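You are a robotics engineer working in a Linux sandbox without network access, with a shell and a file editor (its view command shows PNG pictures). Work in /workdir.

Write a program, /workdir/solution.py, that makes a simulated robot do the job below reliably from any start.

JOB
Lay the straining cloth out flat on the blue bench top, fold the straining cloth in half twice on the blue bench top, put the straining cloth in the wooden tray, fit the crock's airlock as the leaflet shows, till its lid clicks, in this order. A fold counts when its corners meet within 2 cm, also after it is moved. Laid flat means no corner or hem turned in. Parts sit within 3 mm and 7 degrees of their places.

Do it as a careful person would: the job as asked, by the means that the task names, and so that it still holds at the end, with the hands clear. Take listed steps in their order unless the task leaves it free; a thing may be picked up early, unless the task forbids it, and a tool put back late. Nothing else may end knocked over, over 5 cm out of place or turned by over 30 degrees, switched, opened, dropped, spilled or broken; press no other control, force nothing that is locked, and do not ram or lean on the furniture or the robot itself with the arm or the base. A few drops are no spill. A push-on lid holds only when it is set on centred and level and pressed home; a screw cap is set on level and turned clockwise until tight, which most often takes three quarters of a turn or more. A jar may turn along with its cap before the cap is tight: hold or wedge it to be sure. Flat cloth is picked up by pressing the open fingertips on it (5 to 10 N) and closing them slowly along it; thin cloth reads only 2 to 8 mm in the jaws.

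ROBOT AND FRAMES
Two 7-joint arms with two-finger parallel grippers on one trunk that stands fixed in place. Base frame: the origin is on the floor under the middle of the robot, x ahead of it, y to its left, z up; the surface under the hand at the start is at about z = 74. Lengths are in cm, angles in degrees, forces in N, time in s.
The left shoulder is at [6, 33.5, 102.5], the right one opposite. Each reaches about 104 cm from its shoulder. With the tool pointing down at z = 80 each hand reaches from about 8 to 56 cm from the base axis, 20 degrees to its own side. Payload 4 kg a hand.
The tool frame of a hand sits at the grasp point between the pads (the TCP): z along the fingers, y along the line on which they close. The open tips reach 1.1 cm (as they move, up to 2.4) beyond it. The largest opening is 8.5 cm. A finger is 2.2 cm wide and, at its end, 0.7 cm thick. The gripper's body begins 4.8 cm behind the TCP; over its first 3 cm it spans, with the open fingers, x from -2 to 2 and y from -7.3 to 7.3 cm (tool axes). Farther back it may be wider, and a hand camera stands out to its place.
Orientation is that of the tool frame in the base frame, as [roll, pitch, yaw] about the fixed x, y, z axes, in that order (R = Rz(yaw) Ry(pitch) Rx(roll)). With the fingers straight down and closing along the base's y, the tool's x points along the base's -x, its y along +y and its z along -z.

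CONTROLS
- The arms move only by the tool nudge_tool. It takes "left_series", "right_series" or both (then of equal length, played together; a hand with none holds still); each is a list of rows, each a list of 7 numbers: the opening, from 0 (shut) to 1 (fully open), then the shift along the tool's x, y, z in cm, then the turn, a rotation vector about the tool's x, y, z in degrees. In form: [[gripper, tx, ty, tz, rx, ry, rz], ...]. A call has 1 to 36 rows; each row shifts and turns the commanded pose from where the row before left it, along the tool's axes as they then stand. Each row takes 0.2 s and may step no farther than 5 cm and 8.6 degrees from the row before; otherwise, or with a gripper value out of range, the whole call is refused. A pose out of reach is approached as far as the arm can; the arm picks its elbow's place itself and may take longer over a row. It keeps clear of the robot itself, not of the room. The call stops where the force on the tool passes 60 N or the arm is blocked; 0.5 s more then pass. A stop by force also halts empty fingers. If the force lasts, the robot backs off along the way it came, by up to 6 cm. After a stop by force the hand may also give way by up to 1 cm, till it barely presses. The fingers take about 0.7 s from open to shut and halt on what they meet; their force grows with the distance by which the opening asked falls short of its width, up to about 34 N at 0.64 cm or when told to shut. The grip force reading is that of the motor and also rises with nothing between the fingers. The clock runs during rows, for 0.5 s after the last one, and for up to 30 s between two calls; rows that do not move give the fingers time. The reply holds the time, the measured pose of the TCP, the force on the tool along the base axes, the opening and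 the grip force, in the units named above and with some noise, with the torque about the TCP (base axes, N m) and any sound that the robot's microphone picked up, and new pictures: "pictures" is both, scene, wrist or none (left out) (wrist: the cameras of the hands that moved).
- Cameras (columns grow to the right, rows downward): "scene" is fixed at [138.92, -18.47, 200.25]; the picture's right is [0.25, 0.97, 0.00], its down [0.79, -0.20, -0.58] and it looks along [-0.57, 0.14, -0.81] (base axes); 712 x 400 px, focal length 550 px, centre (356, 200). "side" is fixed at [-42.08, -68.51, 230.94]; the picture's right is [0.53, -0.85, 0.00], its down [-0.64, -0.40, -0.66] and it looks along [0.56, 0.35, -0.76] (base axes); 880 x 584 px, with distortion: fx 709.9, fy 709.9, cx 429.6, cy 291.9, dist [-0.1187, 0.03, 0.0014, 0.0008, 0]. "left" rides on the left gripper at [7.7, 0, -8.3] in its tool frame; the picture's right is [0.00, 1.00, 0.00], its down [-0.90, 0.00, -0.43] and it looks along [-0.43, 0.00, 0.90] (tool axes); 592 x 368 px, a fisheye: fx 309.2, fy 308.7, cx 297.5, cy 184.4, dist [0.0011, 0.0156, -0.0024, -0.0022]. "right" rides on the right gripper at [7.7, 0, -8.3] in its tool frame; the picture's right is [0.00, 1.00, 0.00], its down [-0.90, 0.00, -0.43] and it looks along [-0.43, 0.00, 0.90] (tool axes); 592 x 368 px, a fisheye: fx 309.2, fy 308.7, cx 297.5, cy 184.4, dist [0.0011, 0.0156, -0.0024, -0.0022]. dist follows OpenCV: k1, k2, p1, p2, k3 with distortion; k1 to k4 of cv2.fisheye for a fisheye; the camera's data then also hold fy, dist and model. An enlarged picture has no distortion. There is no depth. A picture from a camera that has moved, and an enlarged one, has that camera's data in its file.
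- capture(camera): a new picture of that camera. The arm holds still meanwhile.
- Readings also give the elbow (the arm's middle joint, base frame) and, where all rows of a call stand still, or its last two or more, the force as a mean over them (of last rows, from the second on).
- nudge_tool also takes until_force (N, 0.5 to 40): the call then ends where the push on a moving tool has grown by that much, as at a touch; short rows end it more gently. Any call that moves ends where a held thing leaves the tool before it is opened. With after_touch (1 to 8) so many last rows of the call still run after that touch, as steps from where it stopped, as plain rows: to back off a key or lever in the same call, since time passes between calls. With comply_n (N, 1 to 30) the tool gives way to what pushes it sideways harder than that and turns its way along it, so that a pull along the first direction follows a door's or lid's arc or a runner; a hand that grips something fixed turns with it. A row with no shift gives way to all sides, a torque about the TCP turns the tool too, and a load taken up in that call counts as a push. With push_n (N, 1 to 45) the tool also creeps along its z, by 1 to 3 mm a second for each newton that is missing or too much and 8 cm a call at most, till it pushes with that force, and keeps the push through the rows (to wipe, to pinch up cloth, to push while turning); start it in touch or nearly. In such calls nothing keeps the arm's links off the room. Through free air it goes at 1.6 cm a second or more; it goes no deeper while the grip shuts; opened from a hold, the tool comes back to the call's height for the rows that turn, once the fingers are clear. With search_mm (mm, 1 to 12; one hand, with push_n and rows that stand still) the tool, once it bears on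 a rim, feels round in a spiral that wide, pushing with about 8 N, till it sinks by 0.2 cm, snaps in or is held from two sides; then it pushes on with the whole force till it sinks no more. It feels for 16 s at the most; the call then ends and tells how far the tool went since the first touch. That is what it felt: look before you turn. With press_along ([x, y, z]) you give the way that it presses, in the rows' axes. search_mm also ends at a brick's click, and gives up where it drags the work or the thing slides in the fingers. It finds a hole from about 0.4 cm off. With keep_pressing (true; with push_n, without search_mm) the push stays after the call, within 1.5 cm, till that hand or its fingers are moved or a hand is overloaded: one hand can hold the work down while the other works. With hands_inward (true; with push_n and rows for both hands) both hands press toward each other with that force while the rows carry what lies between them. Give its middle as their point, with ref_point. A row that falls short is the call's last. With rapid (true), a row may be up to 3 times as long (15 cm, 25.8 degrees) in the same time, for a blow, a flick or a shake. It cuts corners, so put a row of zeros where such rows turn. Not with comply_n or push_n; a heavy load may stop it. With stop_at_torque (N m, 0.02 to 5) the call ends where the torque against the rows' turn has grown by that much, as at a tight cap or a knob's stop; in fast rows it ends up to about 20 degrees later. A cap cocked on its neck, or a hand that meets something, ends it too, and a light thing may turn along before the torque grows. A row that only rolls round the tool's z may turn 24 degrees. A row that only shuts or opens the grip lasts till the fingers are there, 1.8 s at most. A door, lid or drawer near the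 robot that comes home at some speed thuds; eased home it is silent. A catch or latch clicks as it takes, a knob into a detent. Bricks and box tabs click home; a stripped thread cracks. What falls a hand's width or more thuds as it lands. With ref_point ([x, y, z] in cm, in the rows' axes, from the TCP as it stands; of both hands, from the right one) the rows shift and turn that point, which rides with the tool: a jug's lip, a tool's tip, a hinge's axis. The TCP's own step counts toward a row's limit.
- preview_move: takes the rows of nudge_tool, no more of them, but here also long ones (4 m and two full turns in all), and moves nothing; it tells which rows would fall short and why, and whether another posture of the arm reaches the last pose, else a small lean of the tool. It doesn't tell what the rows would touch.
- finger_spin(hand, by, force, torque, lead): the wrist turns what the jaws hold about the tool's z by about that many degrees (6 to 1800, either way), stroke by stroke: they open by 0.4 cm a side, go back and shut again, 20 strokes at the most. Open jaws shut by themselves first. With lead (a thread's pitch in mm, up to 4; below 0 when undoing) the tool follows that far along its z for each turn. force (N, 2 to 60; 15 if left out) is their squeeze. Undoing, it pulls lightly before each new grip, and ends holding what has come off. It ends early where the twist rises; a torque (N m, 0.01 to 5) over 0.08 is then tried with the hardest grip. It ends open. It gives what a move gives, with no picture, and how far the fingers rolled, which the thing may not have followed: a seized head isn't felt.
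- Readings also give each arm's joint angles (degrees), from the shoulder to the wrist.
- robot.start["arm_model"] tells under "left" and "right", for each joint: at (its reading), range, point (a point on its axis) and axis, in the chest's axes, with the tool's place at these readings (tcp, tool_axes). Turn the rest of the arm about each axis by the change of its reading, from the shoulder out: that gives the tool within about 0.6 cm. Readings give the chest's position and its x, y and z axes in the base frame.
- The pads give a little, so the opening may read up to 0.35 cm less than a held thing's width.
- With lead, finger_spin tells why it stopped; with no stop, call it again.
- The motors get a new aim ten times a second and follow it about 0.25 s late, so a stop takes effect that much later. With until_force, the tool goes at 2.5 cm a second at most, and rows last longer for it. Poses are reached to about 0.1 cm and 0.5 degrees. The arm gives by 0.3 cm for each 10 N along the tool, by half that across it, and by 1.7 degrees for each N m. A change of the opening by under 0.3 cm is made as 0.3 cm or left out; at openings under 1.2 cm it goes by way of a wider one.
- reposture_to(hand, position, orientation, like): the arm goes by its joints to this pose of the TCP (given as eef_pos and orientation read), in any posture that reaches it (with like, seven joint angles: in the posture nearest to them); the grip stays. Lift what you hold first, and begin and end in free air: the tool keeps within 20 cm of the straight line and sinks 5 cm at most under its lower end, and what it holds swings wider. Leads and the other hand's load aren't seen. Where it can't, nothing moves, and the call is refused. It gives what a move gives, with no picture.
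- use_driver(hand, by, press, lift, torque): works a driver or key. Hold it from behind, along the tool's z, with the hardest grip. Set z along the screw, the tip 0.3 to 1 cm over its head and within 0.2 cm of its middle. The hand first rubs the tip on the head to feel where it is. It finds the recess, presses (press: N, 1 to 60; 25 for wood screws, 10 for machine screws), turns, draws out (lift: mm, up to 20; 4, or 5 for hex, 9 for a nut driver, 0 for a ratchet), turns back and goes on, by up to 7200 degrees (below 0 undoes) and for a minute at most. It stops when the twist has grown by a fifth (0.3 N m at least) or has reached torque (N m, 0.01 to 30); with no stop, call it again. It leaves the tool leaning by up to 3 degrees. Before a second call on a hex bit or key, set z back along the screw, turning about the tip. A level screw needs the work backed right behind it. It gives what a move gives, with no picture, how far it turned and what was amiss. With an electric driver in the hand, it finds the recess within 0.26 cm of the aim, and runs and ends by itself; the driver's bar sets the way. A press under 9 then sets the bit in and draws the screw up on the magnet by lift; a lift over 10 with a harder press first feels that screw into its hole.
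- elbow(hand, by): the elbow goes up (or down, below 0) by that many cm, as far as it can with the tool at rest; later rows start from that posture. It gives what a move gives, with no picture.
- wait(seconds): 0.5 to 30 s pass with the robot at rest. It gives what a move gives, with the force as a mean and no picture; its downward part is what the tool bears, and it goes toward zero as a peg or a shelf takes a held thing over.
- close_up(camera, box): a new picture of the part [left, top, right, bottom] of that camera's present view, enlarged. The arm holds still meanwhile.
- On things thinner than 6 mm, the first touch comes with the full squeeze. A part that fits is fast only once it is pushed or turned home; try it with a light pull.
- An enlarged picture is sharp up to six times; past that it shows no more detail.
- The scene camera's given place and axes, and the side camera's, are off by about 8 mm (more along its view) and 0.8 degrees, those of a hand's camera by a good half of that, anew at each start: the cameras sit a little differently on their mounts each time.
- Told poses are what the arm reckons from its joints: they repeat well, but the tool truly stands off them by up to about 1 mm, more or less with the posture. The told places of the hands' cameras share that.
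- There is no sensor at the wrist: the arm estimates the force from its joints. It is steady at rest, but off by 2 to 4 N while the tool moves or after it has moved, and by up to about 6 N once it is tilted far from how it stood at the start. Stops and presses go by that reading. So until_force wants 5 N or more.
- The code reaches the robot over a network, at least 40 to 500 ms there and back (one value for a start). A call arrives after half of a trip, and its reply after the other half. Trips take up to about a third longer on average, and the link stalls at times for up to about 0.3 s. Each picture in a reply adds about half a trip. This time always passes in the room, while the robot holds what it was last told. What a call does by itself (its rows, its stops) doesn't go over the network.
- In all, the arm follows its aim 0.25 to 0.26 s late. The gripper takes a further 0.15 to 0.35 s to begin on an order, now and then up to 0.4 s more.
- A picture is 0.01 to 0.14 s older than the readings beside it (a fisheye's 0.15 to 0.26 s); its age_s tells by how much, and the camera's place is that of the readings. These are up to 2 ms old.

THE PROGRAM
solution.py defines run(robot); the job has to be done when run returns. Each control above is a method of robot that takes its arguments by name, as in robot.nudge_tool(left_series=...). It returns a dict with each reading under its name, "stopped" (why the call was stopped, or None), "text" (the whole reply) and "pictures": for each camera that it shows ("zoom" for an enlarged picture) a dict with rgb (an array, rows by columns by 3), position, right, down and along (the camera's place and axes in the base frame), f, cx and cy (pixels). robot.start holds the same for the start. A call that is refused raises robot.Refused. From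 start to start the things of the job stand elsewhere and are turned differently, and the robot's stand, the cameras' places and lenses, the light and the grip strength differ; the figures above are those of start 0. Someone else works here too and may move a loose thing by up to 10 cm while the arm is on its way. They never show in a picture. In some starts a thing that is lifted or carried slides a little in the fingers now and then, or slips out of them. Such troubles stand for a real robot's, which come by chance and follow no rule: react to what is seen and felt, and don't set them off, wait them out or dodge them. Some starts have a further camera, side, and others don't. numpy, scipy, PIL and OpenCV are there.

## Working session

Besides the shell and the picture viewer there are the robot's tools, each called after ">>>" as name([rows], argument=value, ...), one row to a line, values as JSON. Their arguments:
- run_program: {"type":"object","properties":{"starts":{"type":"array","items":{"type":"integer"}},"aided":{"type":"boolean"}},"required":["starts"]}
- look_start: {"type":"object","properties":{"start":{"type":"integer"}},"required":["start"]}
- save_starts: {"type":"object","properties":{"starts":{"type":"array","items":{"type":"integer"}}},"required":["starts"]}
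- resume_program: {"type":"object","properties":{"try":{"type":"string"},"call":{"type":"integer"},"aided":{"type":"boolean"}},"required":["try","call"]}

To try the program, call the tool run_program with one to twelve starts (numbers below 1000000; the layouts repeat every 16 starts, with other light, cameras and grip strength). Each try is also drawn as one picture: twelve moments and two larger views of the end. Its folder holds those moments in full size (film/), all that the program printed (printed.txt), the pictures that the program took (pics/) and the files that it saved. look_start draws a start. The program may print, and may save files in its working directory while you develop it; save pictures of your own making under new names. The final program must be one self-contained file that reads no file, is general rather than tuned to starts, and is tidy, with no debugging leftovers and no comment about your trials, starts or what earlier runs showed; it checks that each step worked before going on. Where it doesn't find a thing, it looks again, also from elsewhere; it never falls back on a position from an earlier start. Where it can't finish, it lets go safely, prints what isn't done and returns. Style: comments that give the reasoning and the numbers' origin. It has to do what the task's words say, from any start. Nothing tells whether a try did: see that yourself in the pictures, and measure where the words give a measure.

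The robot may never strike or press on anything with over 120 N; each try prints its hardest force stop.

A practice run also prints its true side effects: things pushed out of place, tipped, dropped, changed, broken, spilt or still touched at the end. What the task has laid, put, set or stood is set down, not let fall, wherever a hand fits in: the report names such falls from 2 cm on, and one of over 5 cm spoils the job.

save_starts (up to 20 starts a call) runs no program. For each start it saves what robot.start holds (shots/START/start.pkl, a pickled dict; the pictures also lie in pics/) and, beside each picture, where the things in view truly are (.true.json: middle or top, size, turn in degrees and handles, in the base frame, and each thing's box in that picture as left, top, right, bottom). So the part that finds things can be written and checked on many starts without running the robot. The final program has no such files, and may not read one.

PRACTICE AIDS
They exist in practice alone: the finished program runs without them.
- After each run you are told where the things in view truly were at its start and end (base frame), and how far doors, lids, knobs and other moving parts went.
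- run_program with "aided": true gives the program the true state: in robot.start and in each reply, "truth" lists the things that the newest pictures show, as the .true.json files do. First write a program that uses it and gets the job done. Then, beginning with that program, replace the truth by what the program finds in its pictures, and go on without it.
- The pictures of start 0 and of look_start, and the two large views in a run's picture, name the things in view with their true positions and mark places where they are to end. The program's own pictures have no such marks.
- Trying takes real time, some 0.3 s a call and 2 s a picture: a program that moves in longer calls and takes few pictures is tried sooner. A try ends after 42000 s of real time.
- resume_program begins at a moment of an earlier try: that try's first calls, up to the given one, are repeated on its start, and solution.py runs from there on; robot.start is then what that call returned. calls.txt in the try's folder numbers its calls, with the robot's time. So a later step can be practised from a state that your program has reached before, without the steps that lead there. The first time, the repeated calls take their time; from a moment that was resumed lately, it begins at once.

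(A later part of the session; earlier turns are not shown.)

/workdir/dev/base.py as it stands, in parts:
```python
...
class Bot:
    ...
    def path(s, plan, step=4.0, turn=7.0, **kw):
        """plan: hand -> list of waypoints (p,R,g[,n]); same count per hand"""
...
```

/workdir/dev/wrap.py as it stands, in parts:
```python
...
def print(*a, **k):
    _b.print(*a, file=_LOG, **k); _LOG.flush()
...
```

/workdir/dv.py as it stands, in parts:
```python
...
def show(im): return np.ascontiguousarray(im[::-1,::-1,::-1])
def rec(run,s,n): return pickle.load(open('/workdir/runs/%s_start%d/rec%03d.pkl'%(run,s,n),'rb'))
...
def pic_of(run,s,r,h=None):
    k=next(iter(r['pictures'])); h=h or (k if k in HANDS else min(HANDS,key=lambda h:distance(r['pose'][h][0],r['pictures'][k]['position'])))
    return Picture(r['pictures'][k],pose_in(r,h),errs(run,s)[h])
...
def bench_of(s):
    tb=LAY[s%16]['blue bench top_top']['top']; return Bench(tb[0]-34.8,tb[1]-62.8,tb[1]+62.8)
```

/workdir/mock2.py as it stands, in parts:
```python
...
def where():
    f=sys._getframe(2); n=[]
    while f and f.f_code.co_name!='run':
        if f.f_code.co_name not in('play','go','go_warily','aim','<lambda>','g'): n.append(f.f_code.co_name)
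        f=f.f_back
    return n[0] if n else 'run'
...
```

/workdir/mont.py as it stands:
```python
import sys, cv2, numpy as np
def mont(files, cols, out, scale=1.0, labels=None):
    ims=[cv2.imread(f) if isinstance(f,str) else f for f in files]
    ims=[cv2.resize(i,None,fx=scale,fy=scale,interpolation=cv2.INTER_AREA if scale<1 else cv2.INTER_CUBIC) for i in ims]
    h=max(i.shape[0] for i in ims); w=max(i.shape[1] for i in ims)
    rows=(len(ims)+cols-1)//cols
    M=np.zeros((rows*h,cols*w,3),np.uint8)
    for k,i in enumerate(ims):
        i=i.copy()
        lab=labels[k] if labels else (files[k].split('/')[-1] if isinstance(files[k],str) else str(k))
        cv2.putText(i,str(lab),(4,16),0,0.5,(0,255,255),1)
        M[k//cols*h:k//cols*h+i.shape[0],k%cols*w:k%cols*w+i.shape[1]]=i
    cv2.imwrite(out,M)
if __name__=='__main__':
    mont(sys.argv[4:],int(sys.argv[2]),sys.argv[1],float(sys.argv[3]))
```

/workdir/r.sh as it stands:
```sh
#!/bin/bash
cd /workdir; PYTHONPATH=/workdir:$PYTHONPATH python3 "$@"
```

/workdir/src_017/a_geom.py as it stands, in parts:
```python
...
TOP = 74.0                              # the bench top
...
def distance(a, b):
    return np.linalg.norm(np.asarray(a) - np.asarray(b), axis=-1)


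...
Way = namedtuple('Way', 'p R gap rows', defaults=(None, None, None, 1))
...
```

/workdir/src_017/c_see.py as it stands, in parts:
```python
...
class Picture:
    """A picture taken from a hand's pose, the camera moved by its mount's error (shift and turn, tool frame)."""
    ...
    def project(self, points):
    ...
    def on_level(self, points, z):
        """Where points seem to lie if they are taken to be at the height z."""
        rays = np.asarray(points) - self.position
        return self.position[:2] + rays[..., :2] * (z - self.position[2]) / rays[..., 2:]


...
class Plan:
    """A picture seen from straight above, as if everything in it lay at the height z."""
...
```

```bash
cd /workdir; for s in 34 35 39 43 45; do grep -B3 -E "^MISSES" runs/017_start$s/log.txt | grep close_up; done; for s in 18 22 29 31; do grep -B3 -E "^MISSES" runs/016_start$s/log.txt | grep close_up; done; cat src/c_see.py | sed -n 1,197p
```

```text
  #147 close_up enlarged<see_cloth<see
  #193 close_up enlarged<see_cloth<see
  #105 close_up enlarged<see_cloth<see
  #150 close_up enlarged<see_cloth<see
  #112 close_up enlarged<see_cloth<see
  #154 close_up enlarged<see_cloth<see
  #121 close_up enlarged<see_cloth<see
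  #182 close_up enlarged<see_cloth<see
  #188 close_up enlarged<see_cloth<see
  #229 close_up enlarged<see_cloth<see
  #99 close_up enlarged<see_cloth<see
  #146 close_up enlarged<see_cloth<see
  #106 close_up enlarged<see_cloth<see
  #155 close_up enlarged<see_cloth<see
  #159 close_up enlarged<see_cloth<see
  #207 close_up enlarged<see_cloth<see
  #115 close_up enlarged<see_cloth<see
  #162 close_up enlarged<see_cloth<see
# ------------------------------------------------------------------------------------------------- cameras

class Picture:
    """A picture taken from a hand's pose, the camera moved by its mount's error (shift and turn, tool frame)."""

    def __init__(self, data, pose, error=np.zeros(6)):
        self.data, self.rgb, self.pose = data, data['rgb'], pose
        self.position = np.asarray(data['position']) + pose.R @ error[:3]
        axes = np.c_[data['right'], data['down'], data['along']]
        self.axes = Rot.from_rotvec(pose.R @ error[3:], degrees=True).as_matrix() @ axes

    def project(self, points):
        x, y, z = np.moveaxis((np.asarray(points) - self.position) @ self.axes, -1, 0)
        data = self.data
        if data.get('model') == 'fisheye':
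            radius = np.hypot(x, y) + 1e-9
            angle = np.arctan2(radius, z)
            scale = angle * (1 + sum(k * angle ** (2 * n + 2) for n, k in enumerate(data['dist']))) / radius
        else:
            scale = 1 / np.maximum(z, 1e-3)
        return np.stack([data['cx'] + data['f'] * x * scale, data['cy'] + data.get('fy', data['f']) * y * scale], -1)

    def on_level(self, points, z):
        """Where points seem to lie if they are taken to be at the height z."""
        rays = np.asarray(points) - self.position
        return self.position[:2] + rays[..., :2] * (z - self.position[2]) / rays[..., 2:]


def sample(image, rows, columns):
    return ndi.map_coordinates(image, [rows, columns], order=1, mode='nearest')


def mount_error(data, pose):
    """The error of a hand camera's told place, from where the pads of the open fingers show in its picture.

    Work is done close to the fingers, and there this leaves less than 1 mm.
    """
    # Outline of a pad in the tool frame: outer front edge, tip, inner edge of the tip, inner back edge. The
    # tip's front corner is rounded, so the outline runs a quarter of a cm inside the pad's full width.
    corners = np.array([(0.84, 5.11, 0.35), (0.84, 5.11, 1.05), (0.84, 4.26, 1.05), (-1.1, 4.26, 1.05),
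                        (-1.1, 4.26, -2.5)])
    points, ahead = [], []
    for s in (1, -1):
        for a, b, count in zip(corners * (1, s, 1), corners[1:] * (1, s, 1), (4, 6, 12, 16)):
            points += [a + (b - a) * k for k in np.linspace(0.2, 0.8, count)]
            ahead += [unit(b - a) * 0.05 * s] * count
    R, told = pose.R, Picture(data, pose)
    points = pose.p + np.array(points) @ R.T
    along = told.project(points + np.array(ahead) @ R.T) - told.project(points)
    outward = np.c_[-along[:, 1], along[:, 0]] / np.linalg.norm(along, axis=1)[:, None]
    light = cv2.GaussianBlur(data['rgb'].max(2).astype(np.float32) + 15, (0, 0), 0.8)

    def brightening(image, pixels, width):
        outer, inner = pixels + outward * width, pixels - outward * width
        return sample(image, outer[..., 1], outer[..., 0]) - sample(image, inner[..., 1], inner[..., 0])

    # A coarse search over shifts of three times the stated error, then a fit to the edges themselves.
    best, error = -1, None
    for depth in np.arange(-1.6, 1.61, 0.2):
        shifts = np.c_[grid(1.3, 0.07), np.full(len(grid(1.3, 0.07)), depth)] @ told.axes.T
        scores = np.clip(brightening(np.log(light), told.project(points - shifts[:, None]), 2.5), -0.3, 0.4).mean(1)
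        if scores.max() > best:
            best, error = scores.max(), np.r_[R.T @ shifts[scores.argmax()], 0, 0, 0]
    for reach in (4, 3):
        pixels = Picture(data, pose, error).project(points)
        steps = np.arange(-reach, reach + 0.01, 0.1)
        rise = brightening(light, pixels + steps[:, None, None] * outward, 0.7)
        edges, clear = pixels + steps[rise.argmax(0), None] * outward, rise.max(0) > 8

        def misfit(e):
            off = ((Picture(data, pose, e).project(points) - edges) * outward).sum(1)
            return np.r_[off * clear, e / 0.33]         # the mounts are good to about 0.33 cm and degrees an axis

        error = least_squares(misfit, error, loss='soft_l1').x
    return error


def disk(radius):
    return cv2.getStructuringElement(cv2.MORPH_ELLIPSE, (2 * round(radius) + 1,) * 2)


def largest(mask):
    labels, count = ndi.label(mask)
    return labels == np.bincount(labels[mask]).argmax() if count else mask


class Plan:
    """A picture seen from straight above, as if everything in it lay at the height z."""

    def __init__(self, picture, centre, half, z=TOP, density=10):
        self.picture, self.z, self.density = picture, z, density
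        self.origin = np.asarray(centre[:2], float) - half
        rows, columns = (np.ones(2) * half * 2 * density).astype(int)
        self.points = self.place(np.stack(np.mgrid[:rows, :columns], -1))
        points = np.dstack([self.points, np.full((rows, columns), z)])
        pixels = picture.project(points).astype(np.float32)
        self.rgb = cv2.remap(picture.rgb, pixels[..., 0], pixels[..., 1], cv2.INTER_LINEAR,
                             borderMode=cv2.BORDER_REPLICATE)
        self.seen = ((pixels > 1) & (pixels < np.array(picture.rgb.shape[1::-1]) - 2)).all(2)
        rays = (points - picture.position) / distance(points, picture.position)[..., None]
        for ball, radius in list(zip(*hand_balls(picture.pose)))[:10]:      # the hand's own fingers
            self.seen &= rays @ unit(ball - picture.position) < math.cos(radius / distance(ball, picture.position))
        # Colours are log ratios, which shade doesn't change, and the bench's blue takes out the camera's cast:
        # against white it has 0.28 more blue and 0.18 more green than red.
        light = np.log(cv2.GaussianBlur(self.rgb.astype(np.float32), (0, 0), 0.8) + 3)
        ratios = light[..., :1] - light[..., [2, 1]]
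        blue = (ratios[..., 0] < -0.12) & self.seen
        cast = np.median(ratios[blue], 0) + (0.28, 0.18) if blue.mean() > 0.05 else (0, 0)
        self.warm, self.red = np.moveaxis(ratios - cast, -1, 0)
        self.hue, self.strength = np.degrees(np.arctan2(self.red, self.warm)), np.hypot(self.red, self.warm)
        self.light = light.max(2) - (np.median(light.max(2)[blue]) if blue.any() else light.mean())

    def place(self, cells):
        return self.origin + np.asarray(cells) / self.density

    def at(self, layer, points):
        cells = (np.asarray(points) - self.origin) * self.density
        return sample(layer.astype(np.float32), cells[..., 0], cells[..., 1])

    def coloured(self, hues, least):
        return (self.hue > hues[0]) & (self.hue < hues[1]) & (self.strength > least) & self.seen

    def bench(self):
        return (self.warm < -0.08) & (self.red > -0.42) & (self.light > -0.8) & self.seen

    def morph(self, mask, operation, radius):
        return cv2.morphologyEx(mask.astype(np.uint8), operation, disk(radius * self.density)) > 0

    def rim(self, mask):
        contours = cv2.findContours(mask.astype(np.uint8), cv2.RETR_EXTERNAL, cv2.CHAIN_APPROX_NONE)[0]
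        return self.place(max(contours, key=len)[:, 0, ::-1])

    def hidden_by(self, posts):
        """What upright cylinders (x, y, radius, top) cover in this view."""
        mask = np.zeros(self.seen.shape, np.uint8)
        for x, y, radius, top in posts:
            rings = [np.r_[(x, y) + radius * heading(a), z] for a in range(0, 360, 30) for z in (TOP, top)]
            cells = (self.picture.on_level(rings, self.z) - self.origin) * self.density
            cv2.fillConvexPoly(mask, cv2.convexHull(cells[:, ::-1].round().astype(np.int32)), 1)
        return mask > 0


class Eyes:
    """The two hand cameras."""

    def __init__(self, arms):
        self.arms = arms
        self.error = {hand: np.zeros(6) for hand in HANDS}
        # Whole pictures with the fingers wide open.
        self.plain = {hand: [Picture(arms.robot.start['pictures'][hand], arms.pose(hand))] for hand in HANDS}

    def viewpoint(self, hand, position, azimuth=0.0, lean=CAMERA_TILT):
        """The waypoint that puts the camera at position. Where it stays short of that, it leans toward there."""
        R = downward(azimuth, lean)
        camera = eased(hand, Way(position - R @ CAMERA, R)).p + R @ CAMERA
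        short = (position - camera)[:2] @ heading(azimuth)
        R = downward(azimuth, lean + math.degrees(math.atan2(short, camera[2] - TOP)))
        return eased(hand, Way(camera - R @ CAMERA, R, OPEN))

    def aim(self, ways):
        """Go up, over to the waypoints, and let the arms come to rest: a picture is up to 0.26 s old."""
        arms = self.arms
        for last_go in (False, True):
            try:
                arms.go({hand: [arms.raised(hand, 100), way, Way()] for hand, way in ways.items()})
                if last_go or not any(map(arms.flipped, ways)):
                    return
            except Trouble:
                if last_go:
                    raise
            arms.rest(list(ways))

    def whole(self, hand):
        data = self.arms.robot.capture(camera=hand)['pictures'][hand]
        picture = Picture(data, self.arms.pose(hand), self.error[hand])
        if picture.pose.gap > OPEN - 0.1:
            self.plain[hand].append(picture)
        return picture

    def calibrate(self, hand):
        """Returns the pictures taken so far, corrected. In their mean the background fades and the fingers stay."""
        last, mean = self.plain[hand][-1], np.mean([each.rgb for each in self.plain[hand]], 0)
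        self.error[hand] = mount_error(dict(last.data, rgb=mean), last.pose)
        self.plain[hand] = [Picture(each.data, each.pose, self.error[hand]) for each in self.plain[hand]]
        return self.plain[hand][1:]

    def enlarged(self, hand, centre, half):
        """An enlarged picture of the level square around centre."""
        pose, earlier = self.arms.pose(hand), self.plain[hand][0]
        square = np.asarray(centre) + np.c_[grid(half, half), np.zeros(9)]
        pixels = earlier.project(earlier.pose.p + (square - pose.p) @ pose.R @ earlier.pose.R.T)
        size = np.array(earlier.rgb.shape[1::-1])
        low = np.clip(pixels.min(0), 0, size - 40)
        box = np.r_[low, np.clip(pixels.max(0), low + 40, size)].astype(int)
        reply = self.arms.robot.close_up(camera=hand, box=box.tolist())
        return Picture(reply['pictures']['zoom'], pose, self.error[hand])
```

```bash
cd /workdir; cat > t21.py <<'E'
from dv import *
ims=[];labs=[]
for run,s,n in [('017',34,193),('017',35,150),('017',39,154),('017',43,182),('017',45,229),('016',18,146),('016',22,155),('016',29,207),('016',31,162)]:
    r=rec(run,s,n); pic=pic_of(run,s,r,'right'); t=r['truth']['straining cloth']
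    P=Plan(pic,t['centre'],14,TOP+0.5,16); im=P.rgb.copy()
    for c in t['own_corners']:
        q=pic.on_level(np.array(c),TOP+0.5); cv2.circle(im,tuple(((q-P.origin)*16).astype(int)[::-1].tolist()),3,(0,255,0),-1)
    ims.append(show(im)); labs.append('%s %d'%(run,s))
mont(ims,3,'v/a.png',1.0,labs)
E
./r.sh t21.py
```

```text
(no output)
```

View /workdir/v/a.png

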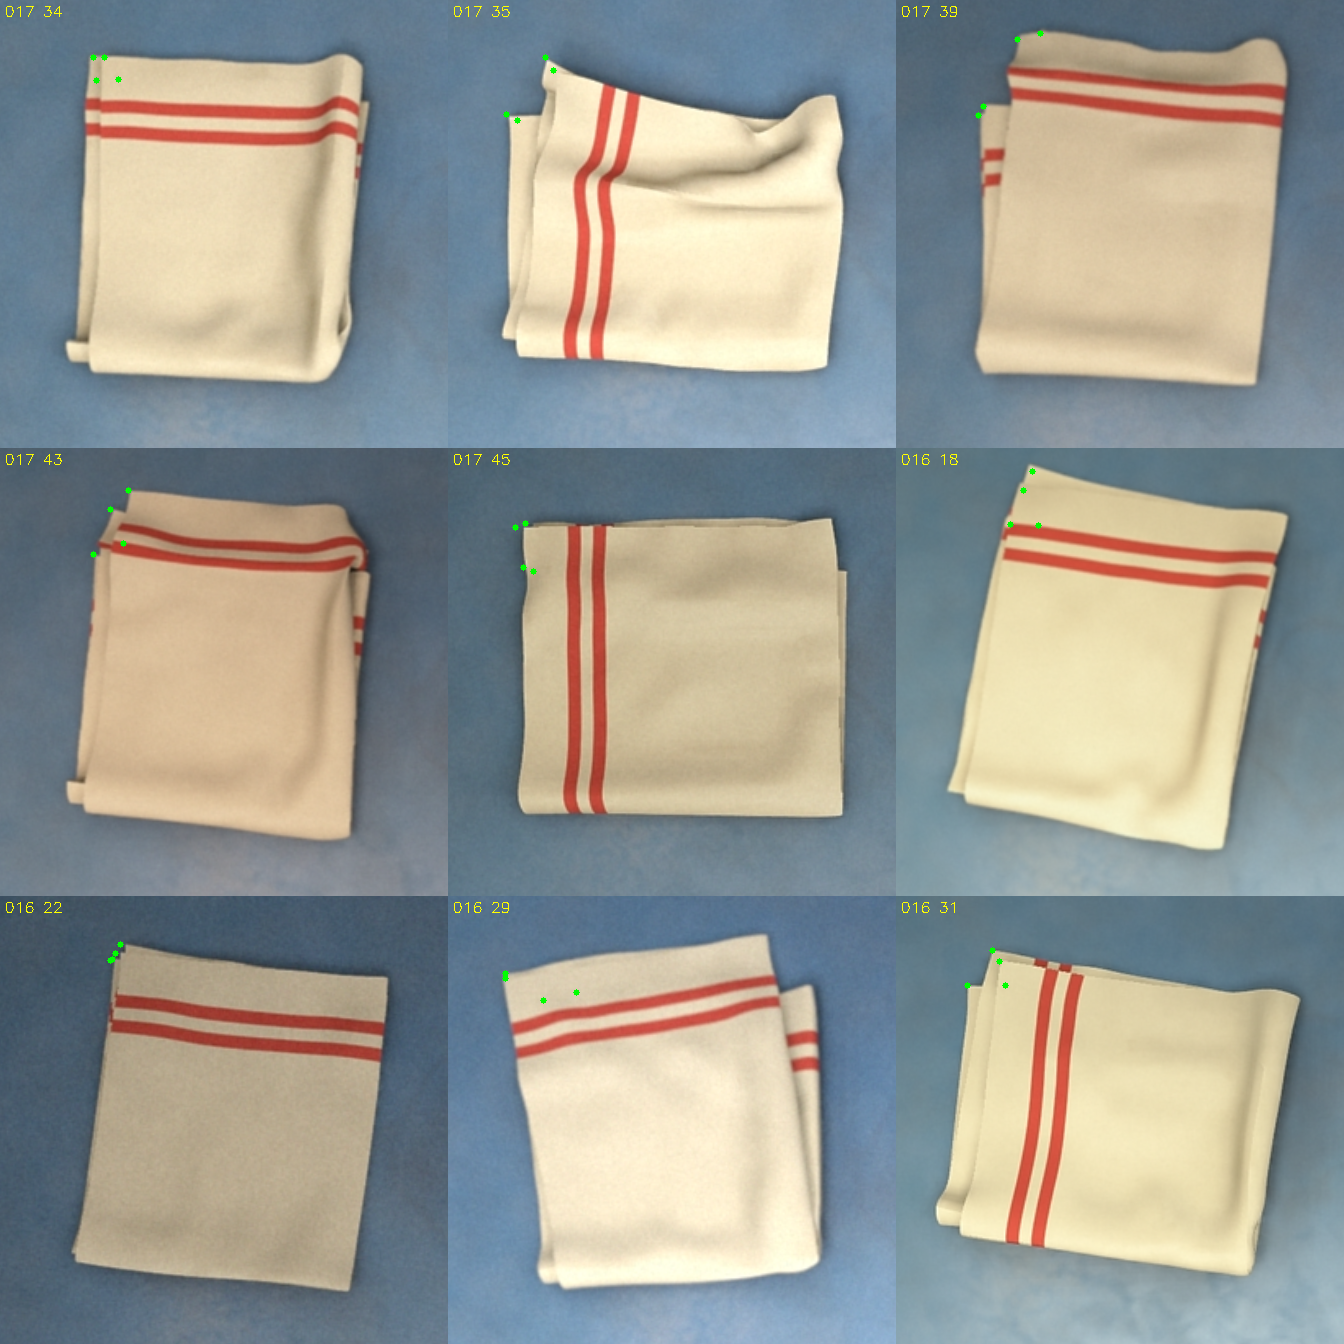

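```bash
cd /workdir; f(){ awk -v a=$3 -v b=$4 '/^  #/{n=substr($1,2)+0} n>=a&&n<=b' runs/$1_start$2/log.txt | cut -c1-330; echo; }; f 017 43 95 107; f 017 39 92 100; f 017 34 126 134
```

```text
  #95 t217.4 take_corners<fold<fold_twice | l p[57.6, -0.8, 100.5] F[0, 0, 0] g6.54/0 J[11, 36, -6, 79, -43, 61, 6] | r p[57.8, -64.6, 101.1] F[-1, -2, 1] g6.50/0 J[-38, 54, -3, 29, -10, 106, 34]
  #96 t219.1 take_corners<fold<fold_twice | l p[54.7, -10.2, 96.8] F[1, 1, 0] g6.54/0 J[5, 46, -21, 91, -70, 47, 35] | r p[54.8, -55.7, 97.6] F[-1, -2, 0] g6.50/0 J[-46, 58, -13, 44, -25, 107, 36]
  #97 t220.3 lift_elbow<take_corners<fold | l p[54.6, -10.2, 96.8] F[0, 0, 0] g6.54/0 J[9, 45, -14, 91, -74, 51, 37] | left hand out of reach, approached as far as the arm can: row 1
  #98 t222.1 take_corners<fold<fold_twice | l p[45.7, -10.0, 93.6] F[1, 2, -1] g6.54/0 J[5, 45, -22, 111, -93, 48, 64] | r p[45.8, -55.9, 94.2] F[-1, -5, -1] g6.50/0 J[-57, 57, -14, 61, -26, 105, 48]
  #99 t223.2 lift_elbow<take_corners<fold | l p[45.7, -10.0, 93.6] F[1, 0, -1] g6.54/0 J[10, 44, -14, 111, -94, 53, 63] | left hand out of reach, approached as far as the arm can: row 1
  #100 t225.0 take_corners<fold<fold_twice | l p[37.7, -10.6, 88.5] F[1, 0, 0] g6.54/0 J[14, 48, -15, 123, -108, 54, 85] | r p[37.9, -55.7, 88.8] F[0, -5, -1] g6.50/0 J[-64, 65, -14, 68, -22, 106, 58]
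  #101 t226.6 take_corners<fold<fold_twice | l p[29.3, -11.0, 82.5] F[1, 1, -1] g6.54/0 J[21, 59, -14, 133, -122, 63, 107] | r p[29.5, -55.2, 82.7] F[0, -4, 1] g6.50/0 J[-70, 67, -12, 78, -15, 99, 69]
  #102 t227.9 take_corners<fold<fold_twice | l p[29.2, -11.1, 74.1] F[1, 1, 0] g6.54/0 J[26, 77, -14, 134, -139, 79, 123] | r p[29.4, -55.3, 74.3] F[0, -4, -1] g6.50/0 J[-75, 75, -11, 79, -19, 89, 71]
  #103 t228.7 take_corners<fold<fold_twice | l p[29.2, -11.1, 74.1] F[1, 1, 0] g6.54/0 J[26, 77, -14, 134, -139, 79, 123]
  #104 t230.3 take_corners<fold<fold_twice | l p[29.6, -11.3, 74.4] F[0, 1, -2] g6.54/0 J[26, 77, -14, 134, -139, 79, 122]
  #105 t234.5 take_corners<fold<fold_twice | l p[30.5, -14.3, 75.0] F[0, 0, -1] g0.15/36 J[28, 74, -16, 130, -142, 74, 118] | r p[30.4, -52.2, 74.9] F[-1, -4, -1] g0.15/36 J[-73, 73, -12, 85, -20, 84, 71]
  #106 capture peek<take_corners<fold
PEEK faced TRUE [[30.4, -52.7, 75.1], [63.5, -53.1, 74.1], [64.7, -13.9, 74.1], [30.1, -13.4, 75.4]] top 75.5 open 0.98
  #107 t236.4 fold<fold_twice<put_cloth_away | l p[31.3, -14.6, 79.6] F[0, 1, -1] g0.15/37 J[20, 68, -25, 131, -142, 63, 96] | r p[31.2, -51.9, 79.4] F[1, -3, -1] g0.15/36 J[-68, 67, -5, 87, -25, 89, 49]

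  #92 t203.8 take_corners<fold<fold_twice | l p[54.8, 14.2, 97.0] F[3, 0, 2] g6.52/0 J[-15, 42, -7, 95, -60, 73, 44] | r p[54.7, -31.8, 97.0] F[1, 0, 0] g6.48/0 J[-33, 48, -8, 82, -47, 89, 44]
  #93 t205.5 take_corners<fold<fold_twice | l p[46.4, 14.2, 93.8] F[4, 0, 1] g6.52/0 J[-21, 42, -10, 113, -65, 70, 62] | r p[46.4, -31.9, 93.8] F[1, 0, 0] g6.48/0 J[-40, 48, -9, 98, -46, 85, 58]
  #94 t207.1 take_corners<fold<fold_twice | l p[42.5, 13.7, 88.8] F[4, 0, 2] g6.52/0 J[-20, 48, -9, 118, -66, 66, 73] | r p[42.5, -31.3, 88.8] F[2, 0, 0] g6.48/0 J[-42, 52, -8, 103, -44, 80, 66]
  #95 t208.8 take_corners<fold<fold_twice | l p[39.3, 13.2, 82.8] F[3, 0, 2] g6.52/0 J[-21, 57, -9, 121, -68, 62, 84] | r p[39.4, -30.9, 82.7] F[1, 0, -1] g6.48/0 J[-42, 59, -8, 106, -42, 74, 74]
  #96 t210.7 take_corners<fold<fold_twice | l p[39.1, 13.2, 74.4] F[4, 0, 2] g6.52/0 J[-25, 72, -11, 126, -85, 55, 108] | r p[39.3, -30.8, 74.4] F[0, 2, 0] g6.48/0 J[-47, 70, -8, 110, -50, 63, 85]
  #97 t214.7 take_corners<fold<fold_twice | l p[40.2, 10.2, 75.0] F[3, -2, 0] g0.15/33 J[-22, 72, -14, 125, -90, 54, 107] | r p[40.3, -27.8, 75.1] F[1, 4, 0] g0.20/10 J[-45, 69, -10, 112, -54, 59, 85]
  #98 t216.9 squeeze<take_corners<fold | r p[40.2, -27.8, 75.1] F[0, 2, 2] g0.15/33 J[-45, 69, -11, 112, -53, 59, 85]
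  #99 capture peek<take_corners<fold
PEEK faced TRUE [[73.8, 11.7, 74.1], [40.3, 10.7, 75.2], [40.4, -28.4, 75.3], [75.0, -27.6, 74.1]] top 75.7 open 1.0
  #100 t218.6 fold<fold_twice<put_cloth_away | l p[40.9, 9.9, 79.5] F[4, 0, 0] g0.15/33 J[-21, 64, -14, 126, -86, 54, 74] | r p[41.0, -27.6, 79.5] F[1, 2, -2] g0.15/33 J[-40, 62, -6, 113, -55, 66, 58]

  #126 t267.6 take_corners<fold<fold_twice | l p[37.8, -0.1, 88.7] F[-2, -1, -2] g6.48/0 J[-6, 48, -18, 129, -93, 55, 86] | r p[37.8, -45.7, 88.7] F[-2, 0, -2] g6.53/0 J[-48, 56, 6, 90, -36, 99, 74]
  #127 t269.3 take_corners<fold<fold_twice | l p[34.3, -0.7, 82.7] F[-3, 0, -2] g6.48/0 J[-3, 59, -16, 131, -99, 55, 102] | r p[34.5, -45.3, 82.7] F[-4, 1, 0] g6.53/0 J[-50, 62, 6, 92, -33, 93, 80]
  #128 t270.6 take_corners<fold<fold_twice | l p[34.3, -0.6, 74.2] F[-3, 0, -3] g6.48/0 J[-1, 77, -13, 134, -117, 66, 126] | r p[34.3, -45.2, 74.3] F[-2, 2, -4] g6.53/0 J[-54, 71, 7, 95, -40, 83, 86]
  #129 t271.4 take_corners<fold<fold_twice | l p[34.3, -0.6, 74.3] F[-3, 0, -2] g6.48/0 J[0, 77, -13, 134, -118, 66, 126] | r p[34.3, -45.2, 74.3] F[-1, 2, -4] g6.53/0 J[-54, 71, 7, 95, -40, 83, 86]
  #130 t272.4 take_corners<fold<fold_twice | l p[34.6, -0.8, 74.6] F[-3, -1, -3] g6.48/0 J[0, 76, -14, 134, -118, 65, 125]
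  #131 t276.5 take_corners<fold<fold_twice | l p[35.6, -3.9, 75.2] F[-2, -1, 0] g0.16/42 J[3, 74, -17, 131, -122, 63, 122] | r p[35.3, -42.2, 74.9] F[-2, 1, -1] g0.19/10 J[-52, 69, 5, 99, -42, 80, 86]
  #132 t278.9 squeeze<take_corners<fold | r p[35.3, -42.2, 74.9] F[-3, -1, -2] g0.16/42 J[-52, 69, 5, 99, -42, 80, 86]
  #133 capture peek<take_corners<fold
PEEK faced TRUE [[35.1, -3.5, 75.2], [70.0, -4.2, 74.1], [69.1, -43.5, 74.1], [35.3, -42.4, 74.9]] top 76.0 open 0.99
  #134 t281.0 fold<fold_twice<put_cloth_away | l p[36.3, -4.2, 79.7] F[-2, -1, -3] g0.16/42 J[-2, 68, -25, 132, -121, 54, 94] | r p[36.1, -41.8, 79.4] F[-3, 1, -2] g0.16/42 J[-46, 64, 11, 100, -44, 86, 62]
```

```bash
cd /workdir; cat > t22.py <<'E'
from dv import *
import glob
ims=[];labs=[]
for s in range(16):
    f='shots/%d/start.pkl'%s
    if not os.path.exists(f): continue
    st=pickle.load(open(f,'rb')); d=st['pictures']['scene']; im=np.ascontiguousarray(d['rgb'][...,::-1])
    try: b=bench_of(s)
    except Exception: continue
    pic=Picture(d,Way(np.zeros(3),np.eye(3)))
    m=(b.left+b.right)/2-17
    q=pic.project([(b.edge+x,m+y,TOP) for x,y in ((-2,20),(-2,-20),(38,-20),(38,20))]).astype(np.int32)
    cv2.polylines(im,[q],True,(0,255,0),1)
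    ims.append(im); labs.append('%d %s'%(s,np.round(d['position']).astype(int)))
mont(ims,3,'v/a.png',0.7,labs)
E
./r.sh t22.py
```

```text
(no output)
```

View /workdir/v/a.png

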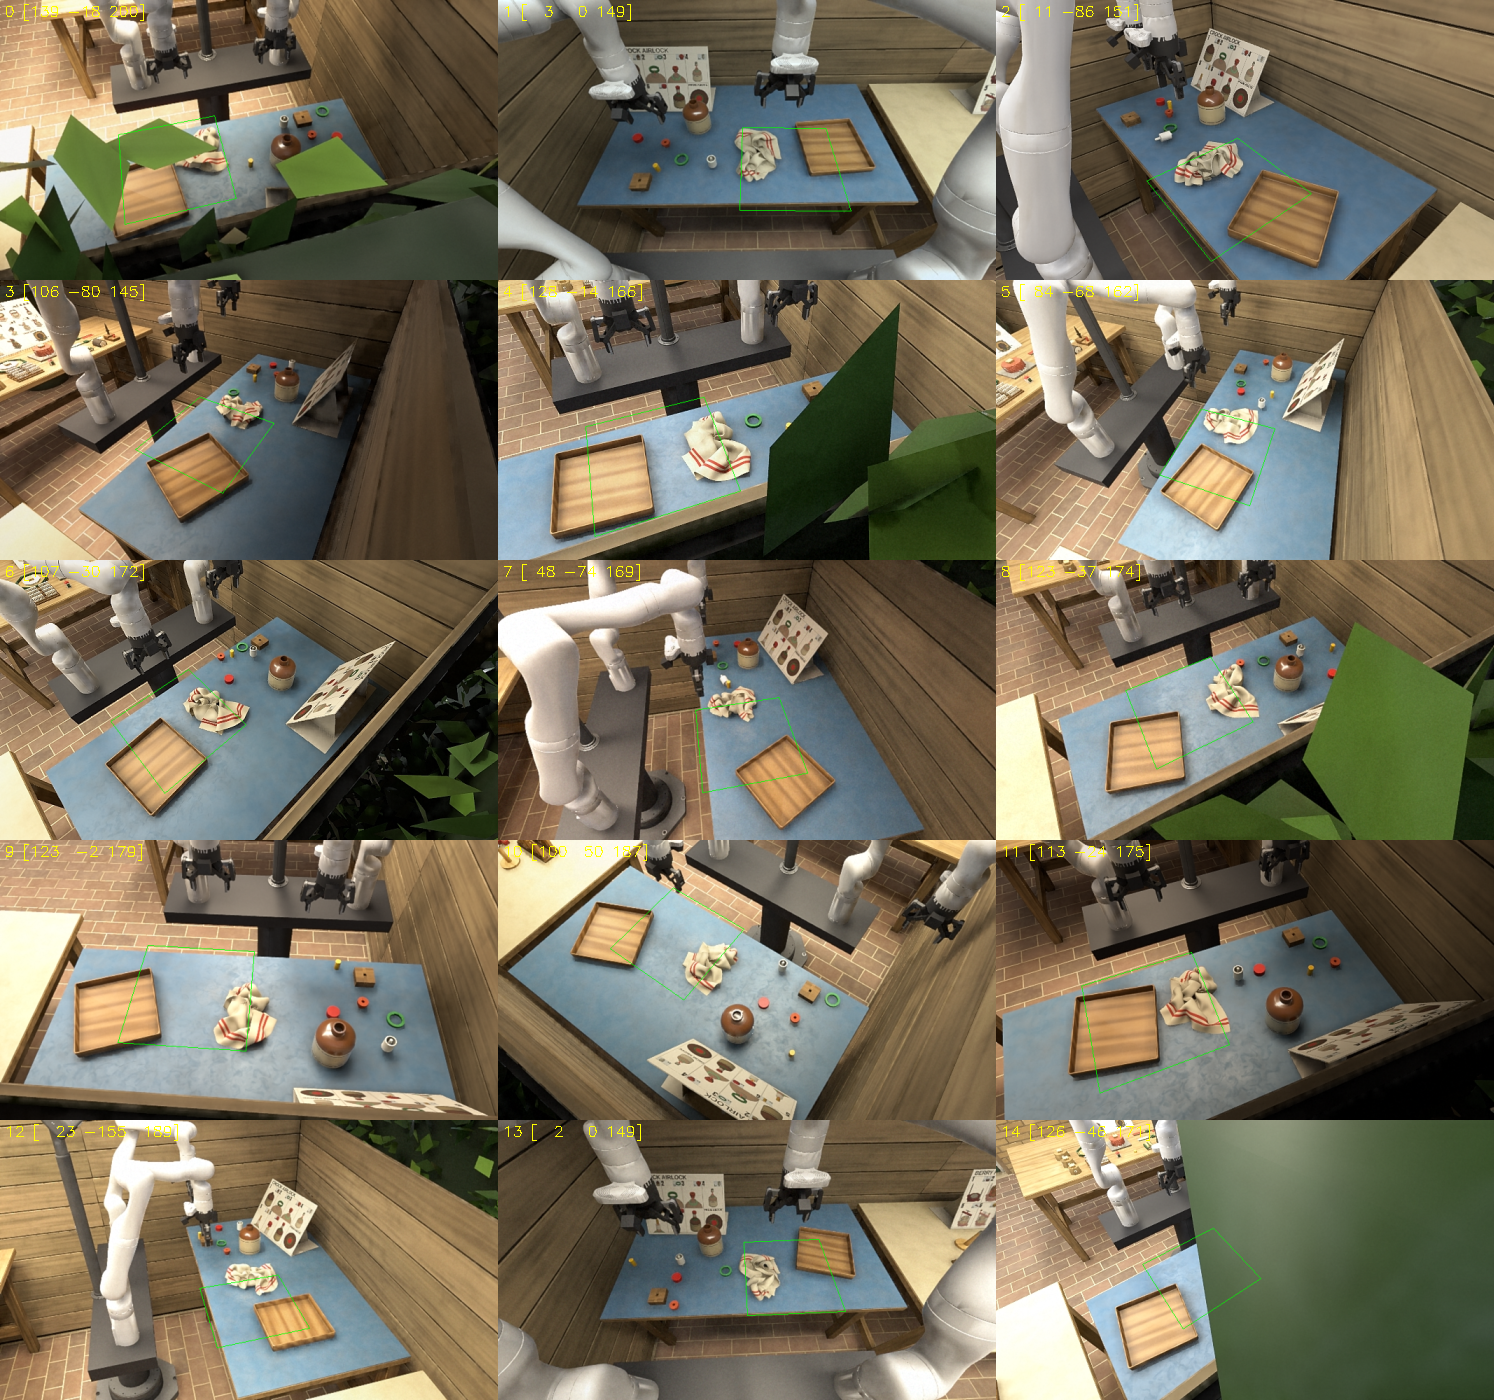

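```bash
cd /workdir; cat > t23.py <<'E'
from dv import *
import re
ims=[];labs=[]
for run in ('016','017'):
  for d in sorted(glob.glob('runs/%s_start*'%run)):
    s=int(d.split('start')[1]); L=open(d+'/log.txt').read().split('\n')
    for i,l in enumerate(L):
        m=l.startswith('SEEN') and re.search(r'open ([\d.]+) .*gaps \[(.*?)\].*corners (.*)',l)
        if not m or float(m.group(1))<0.93 or 'lay_flat' not in L[i-1]: continue
        g=np.array(m.group(2).split(),float); C=np.array(eval(m.group(3))); n=int(L[i-1].split()[0][1:])
        for k in np.where((g>0.7)&(g<2.2))[0]:
            r=rec(run,s,n); pic=pic_of(run,s,r,'right'); t=r['truth']['straining cloth']
            P=Plan(pic,C[k],4,TOP+0.1,24); im=P.rgb.copy()
            c=min(t['own_corners'],key=lambda c:distance(c[:2],C[k]))
            q=pic.on_level(np.array(c),TOP+0.1); cv2.circle(im,tuple(((q-P.origin)*24).astype(int)[::-1].tolist()),2,(0,255,0),-1)
            ims.append(show(im)); labs.append('%d:%d k%d g%.1f z%.1f'%(s,n,k,g[k],c[2]-74))
mont(ims,7,'v/a.png',1.0,labs); print(len(ims))
E
./r.sh t23.py
```

```text
11
```

View /workdir/v/a.png

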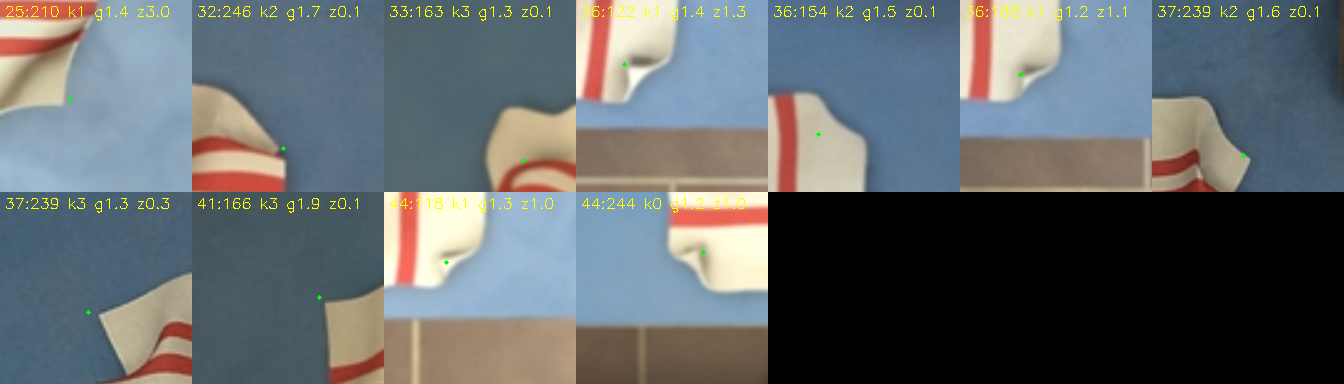

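```bash
cd /workdir; cat > t24.py <<'E'
from dv import *
ims=[];labs=[]
for run,s,n in [('017',43,106),('017',37,205),('017',39,99),('017',34,133),('017',35,91),('017',45,174)]:
    r=rec(run,s,n); k,d=next(iter(r['pictures'].items())); t=r['truth']['straining cloth']
    pic=Picture(d,Way(np.zeros(3),np.eye(3)))
    C=sorted(t['own_corners'],key=lambda c:c[0])[:2]
    for c in sorted(C,key=lambda c:-c[1]):
        cx,cy=pic.project(np.array(c)+(3,0,0)).astype(int)
        im=np.pad(d['rgb'],((100,100),(100,100),(0,0)))[cy+100-35:cy+100+35,cx+100-45:cx+100+45]
        ims.append(cv2.resize(im[...,::-1],(360,280),interpolation=cv2.INTER_CUBIC)); labs.append('%d %s'%(s,k))
mont(ims,4,'v/a.png',1.0,labs)
E
./r.sh t24.py
```

```text
(no output)
```

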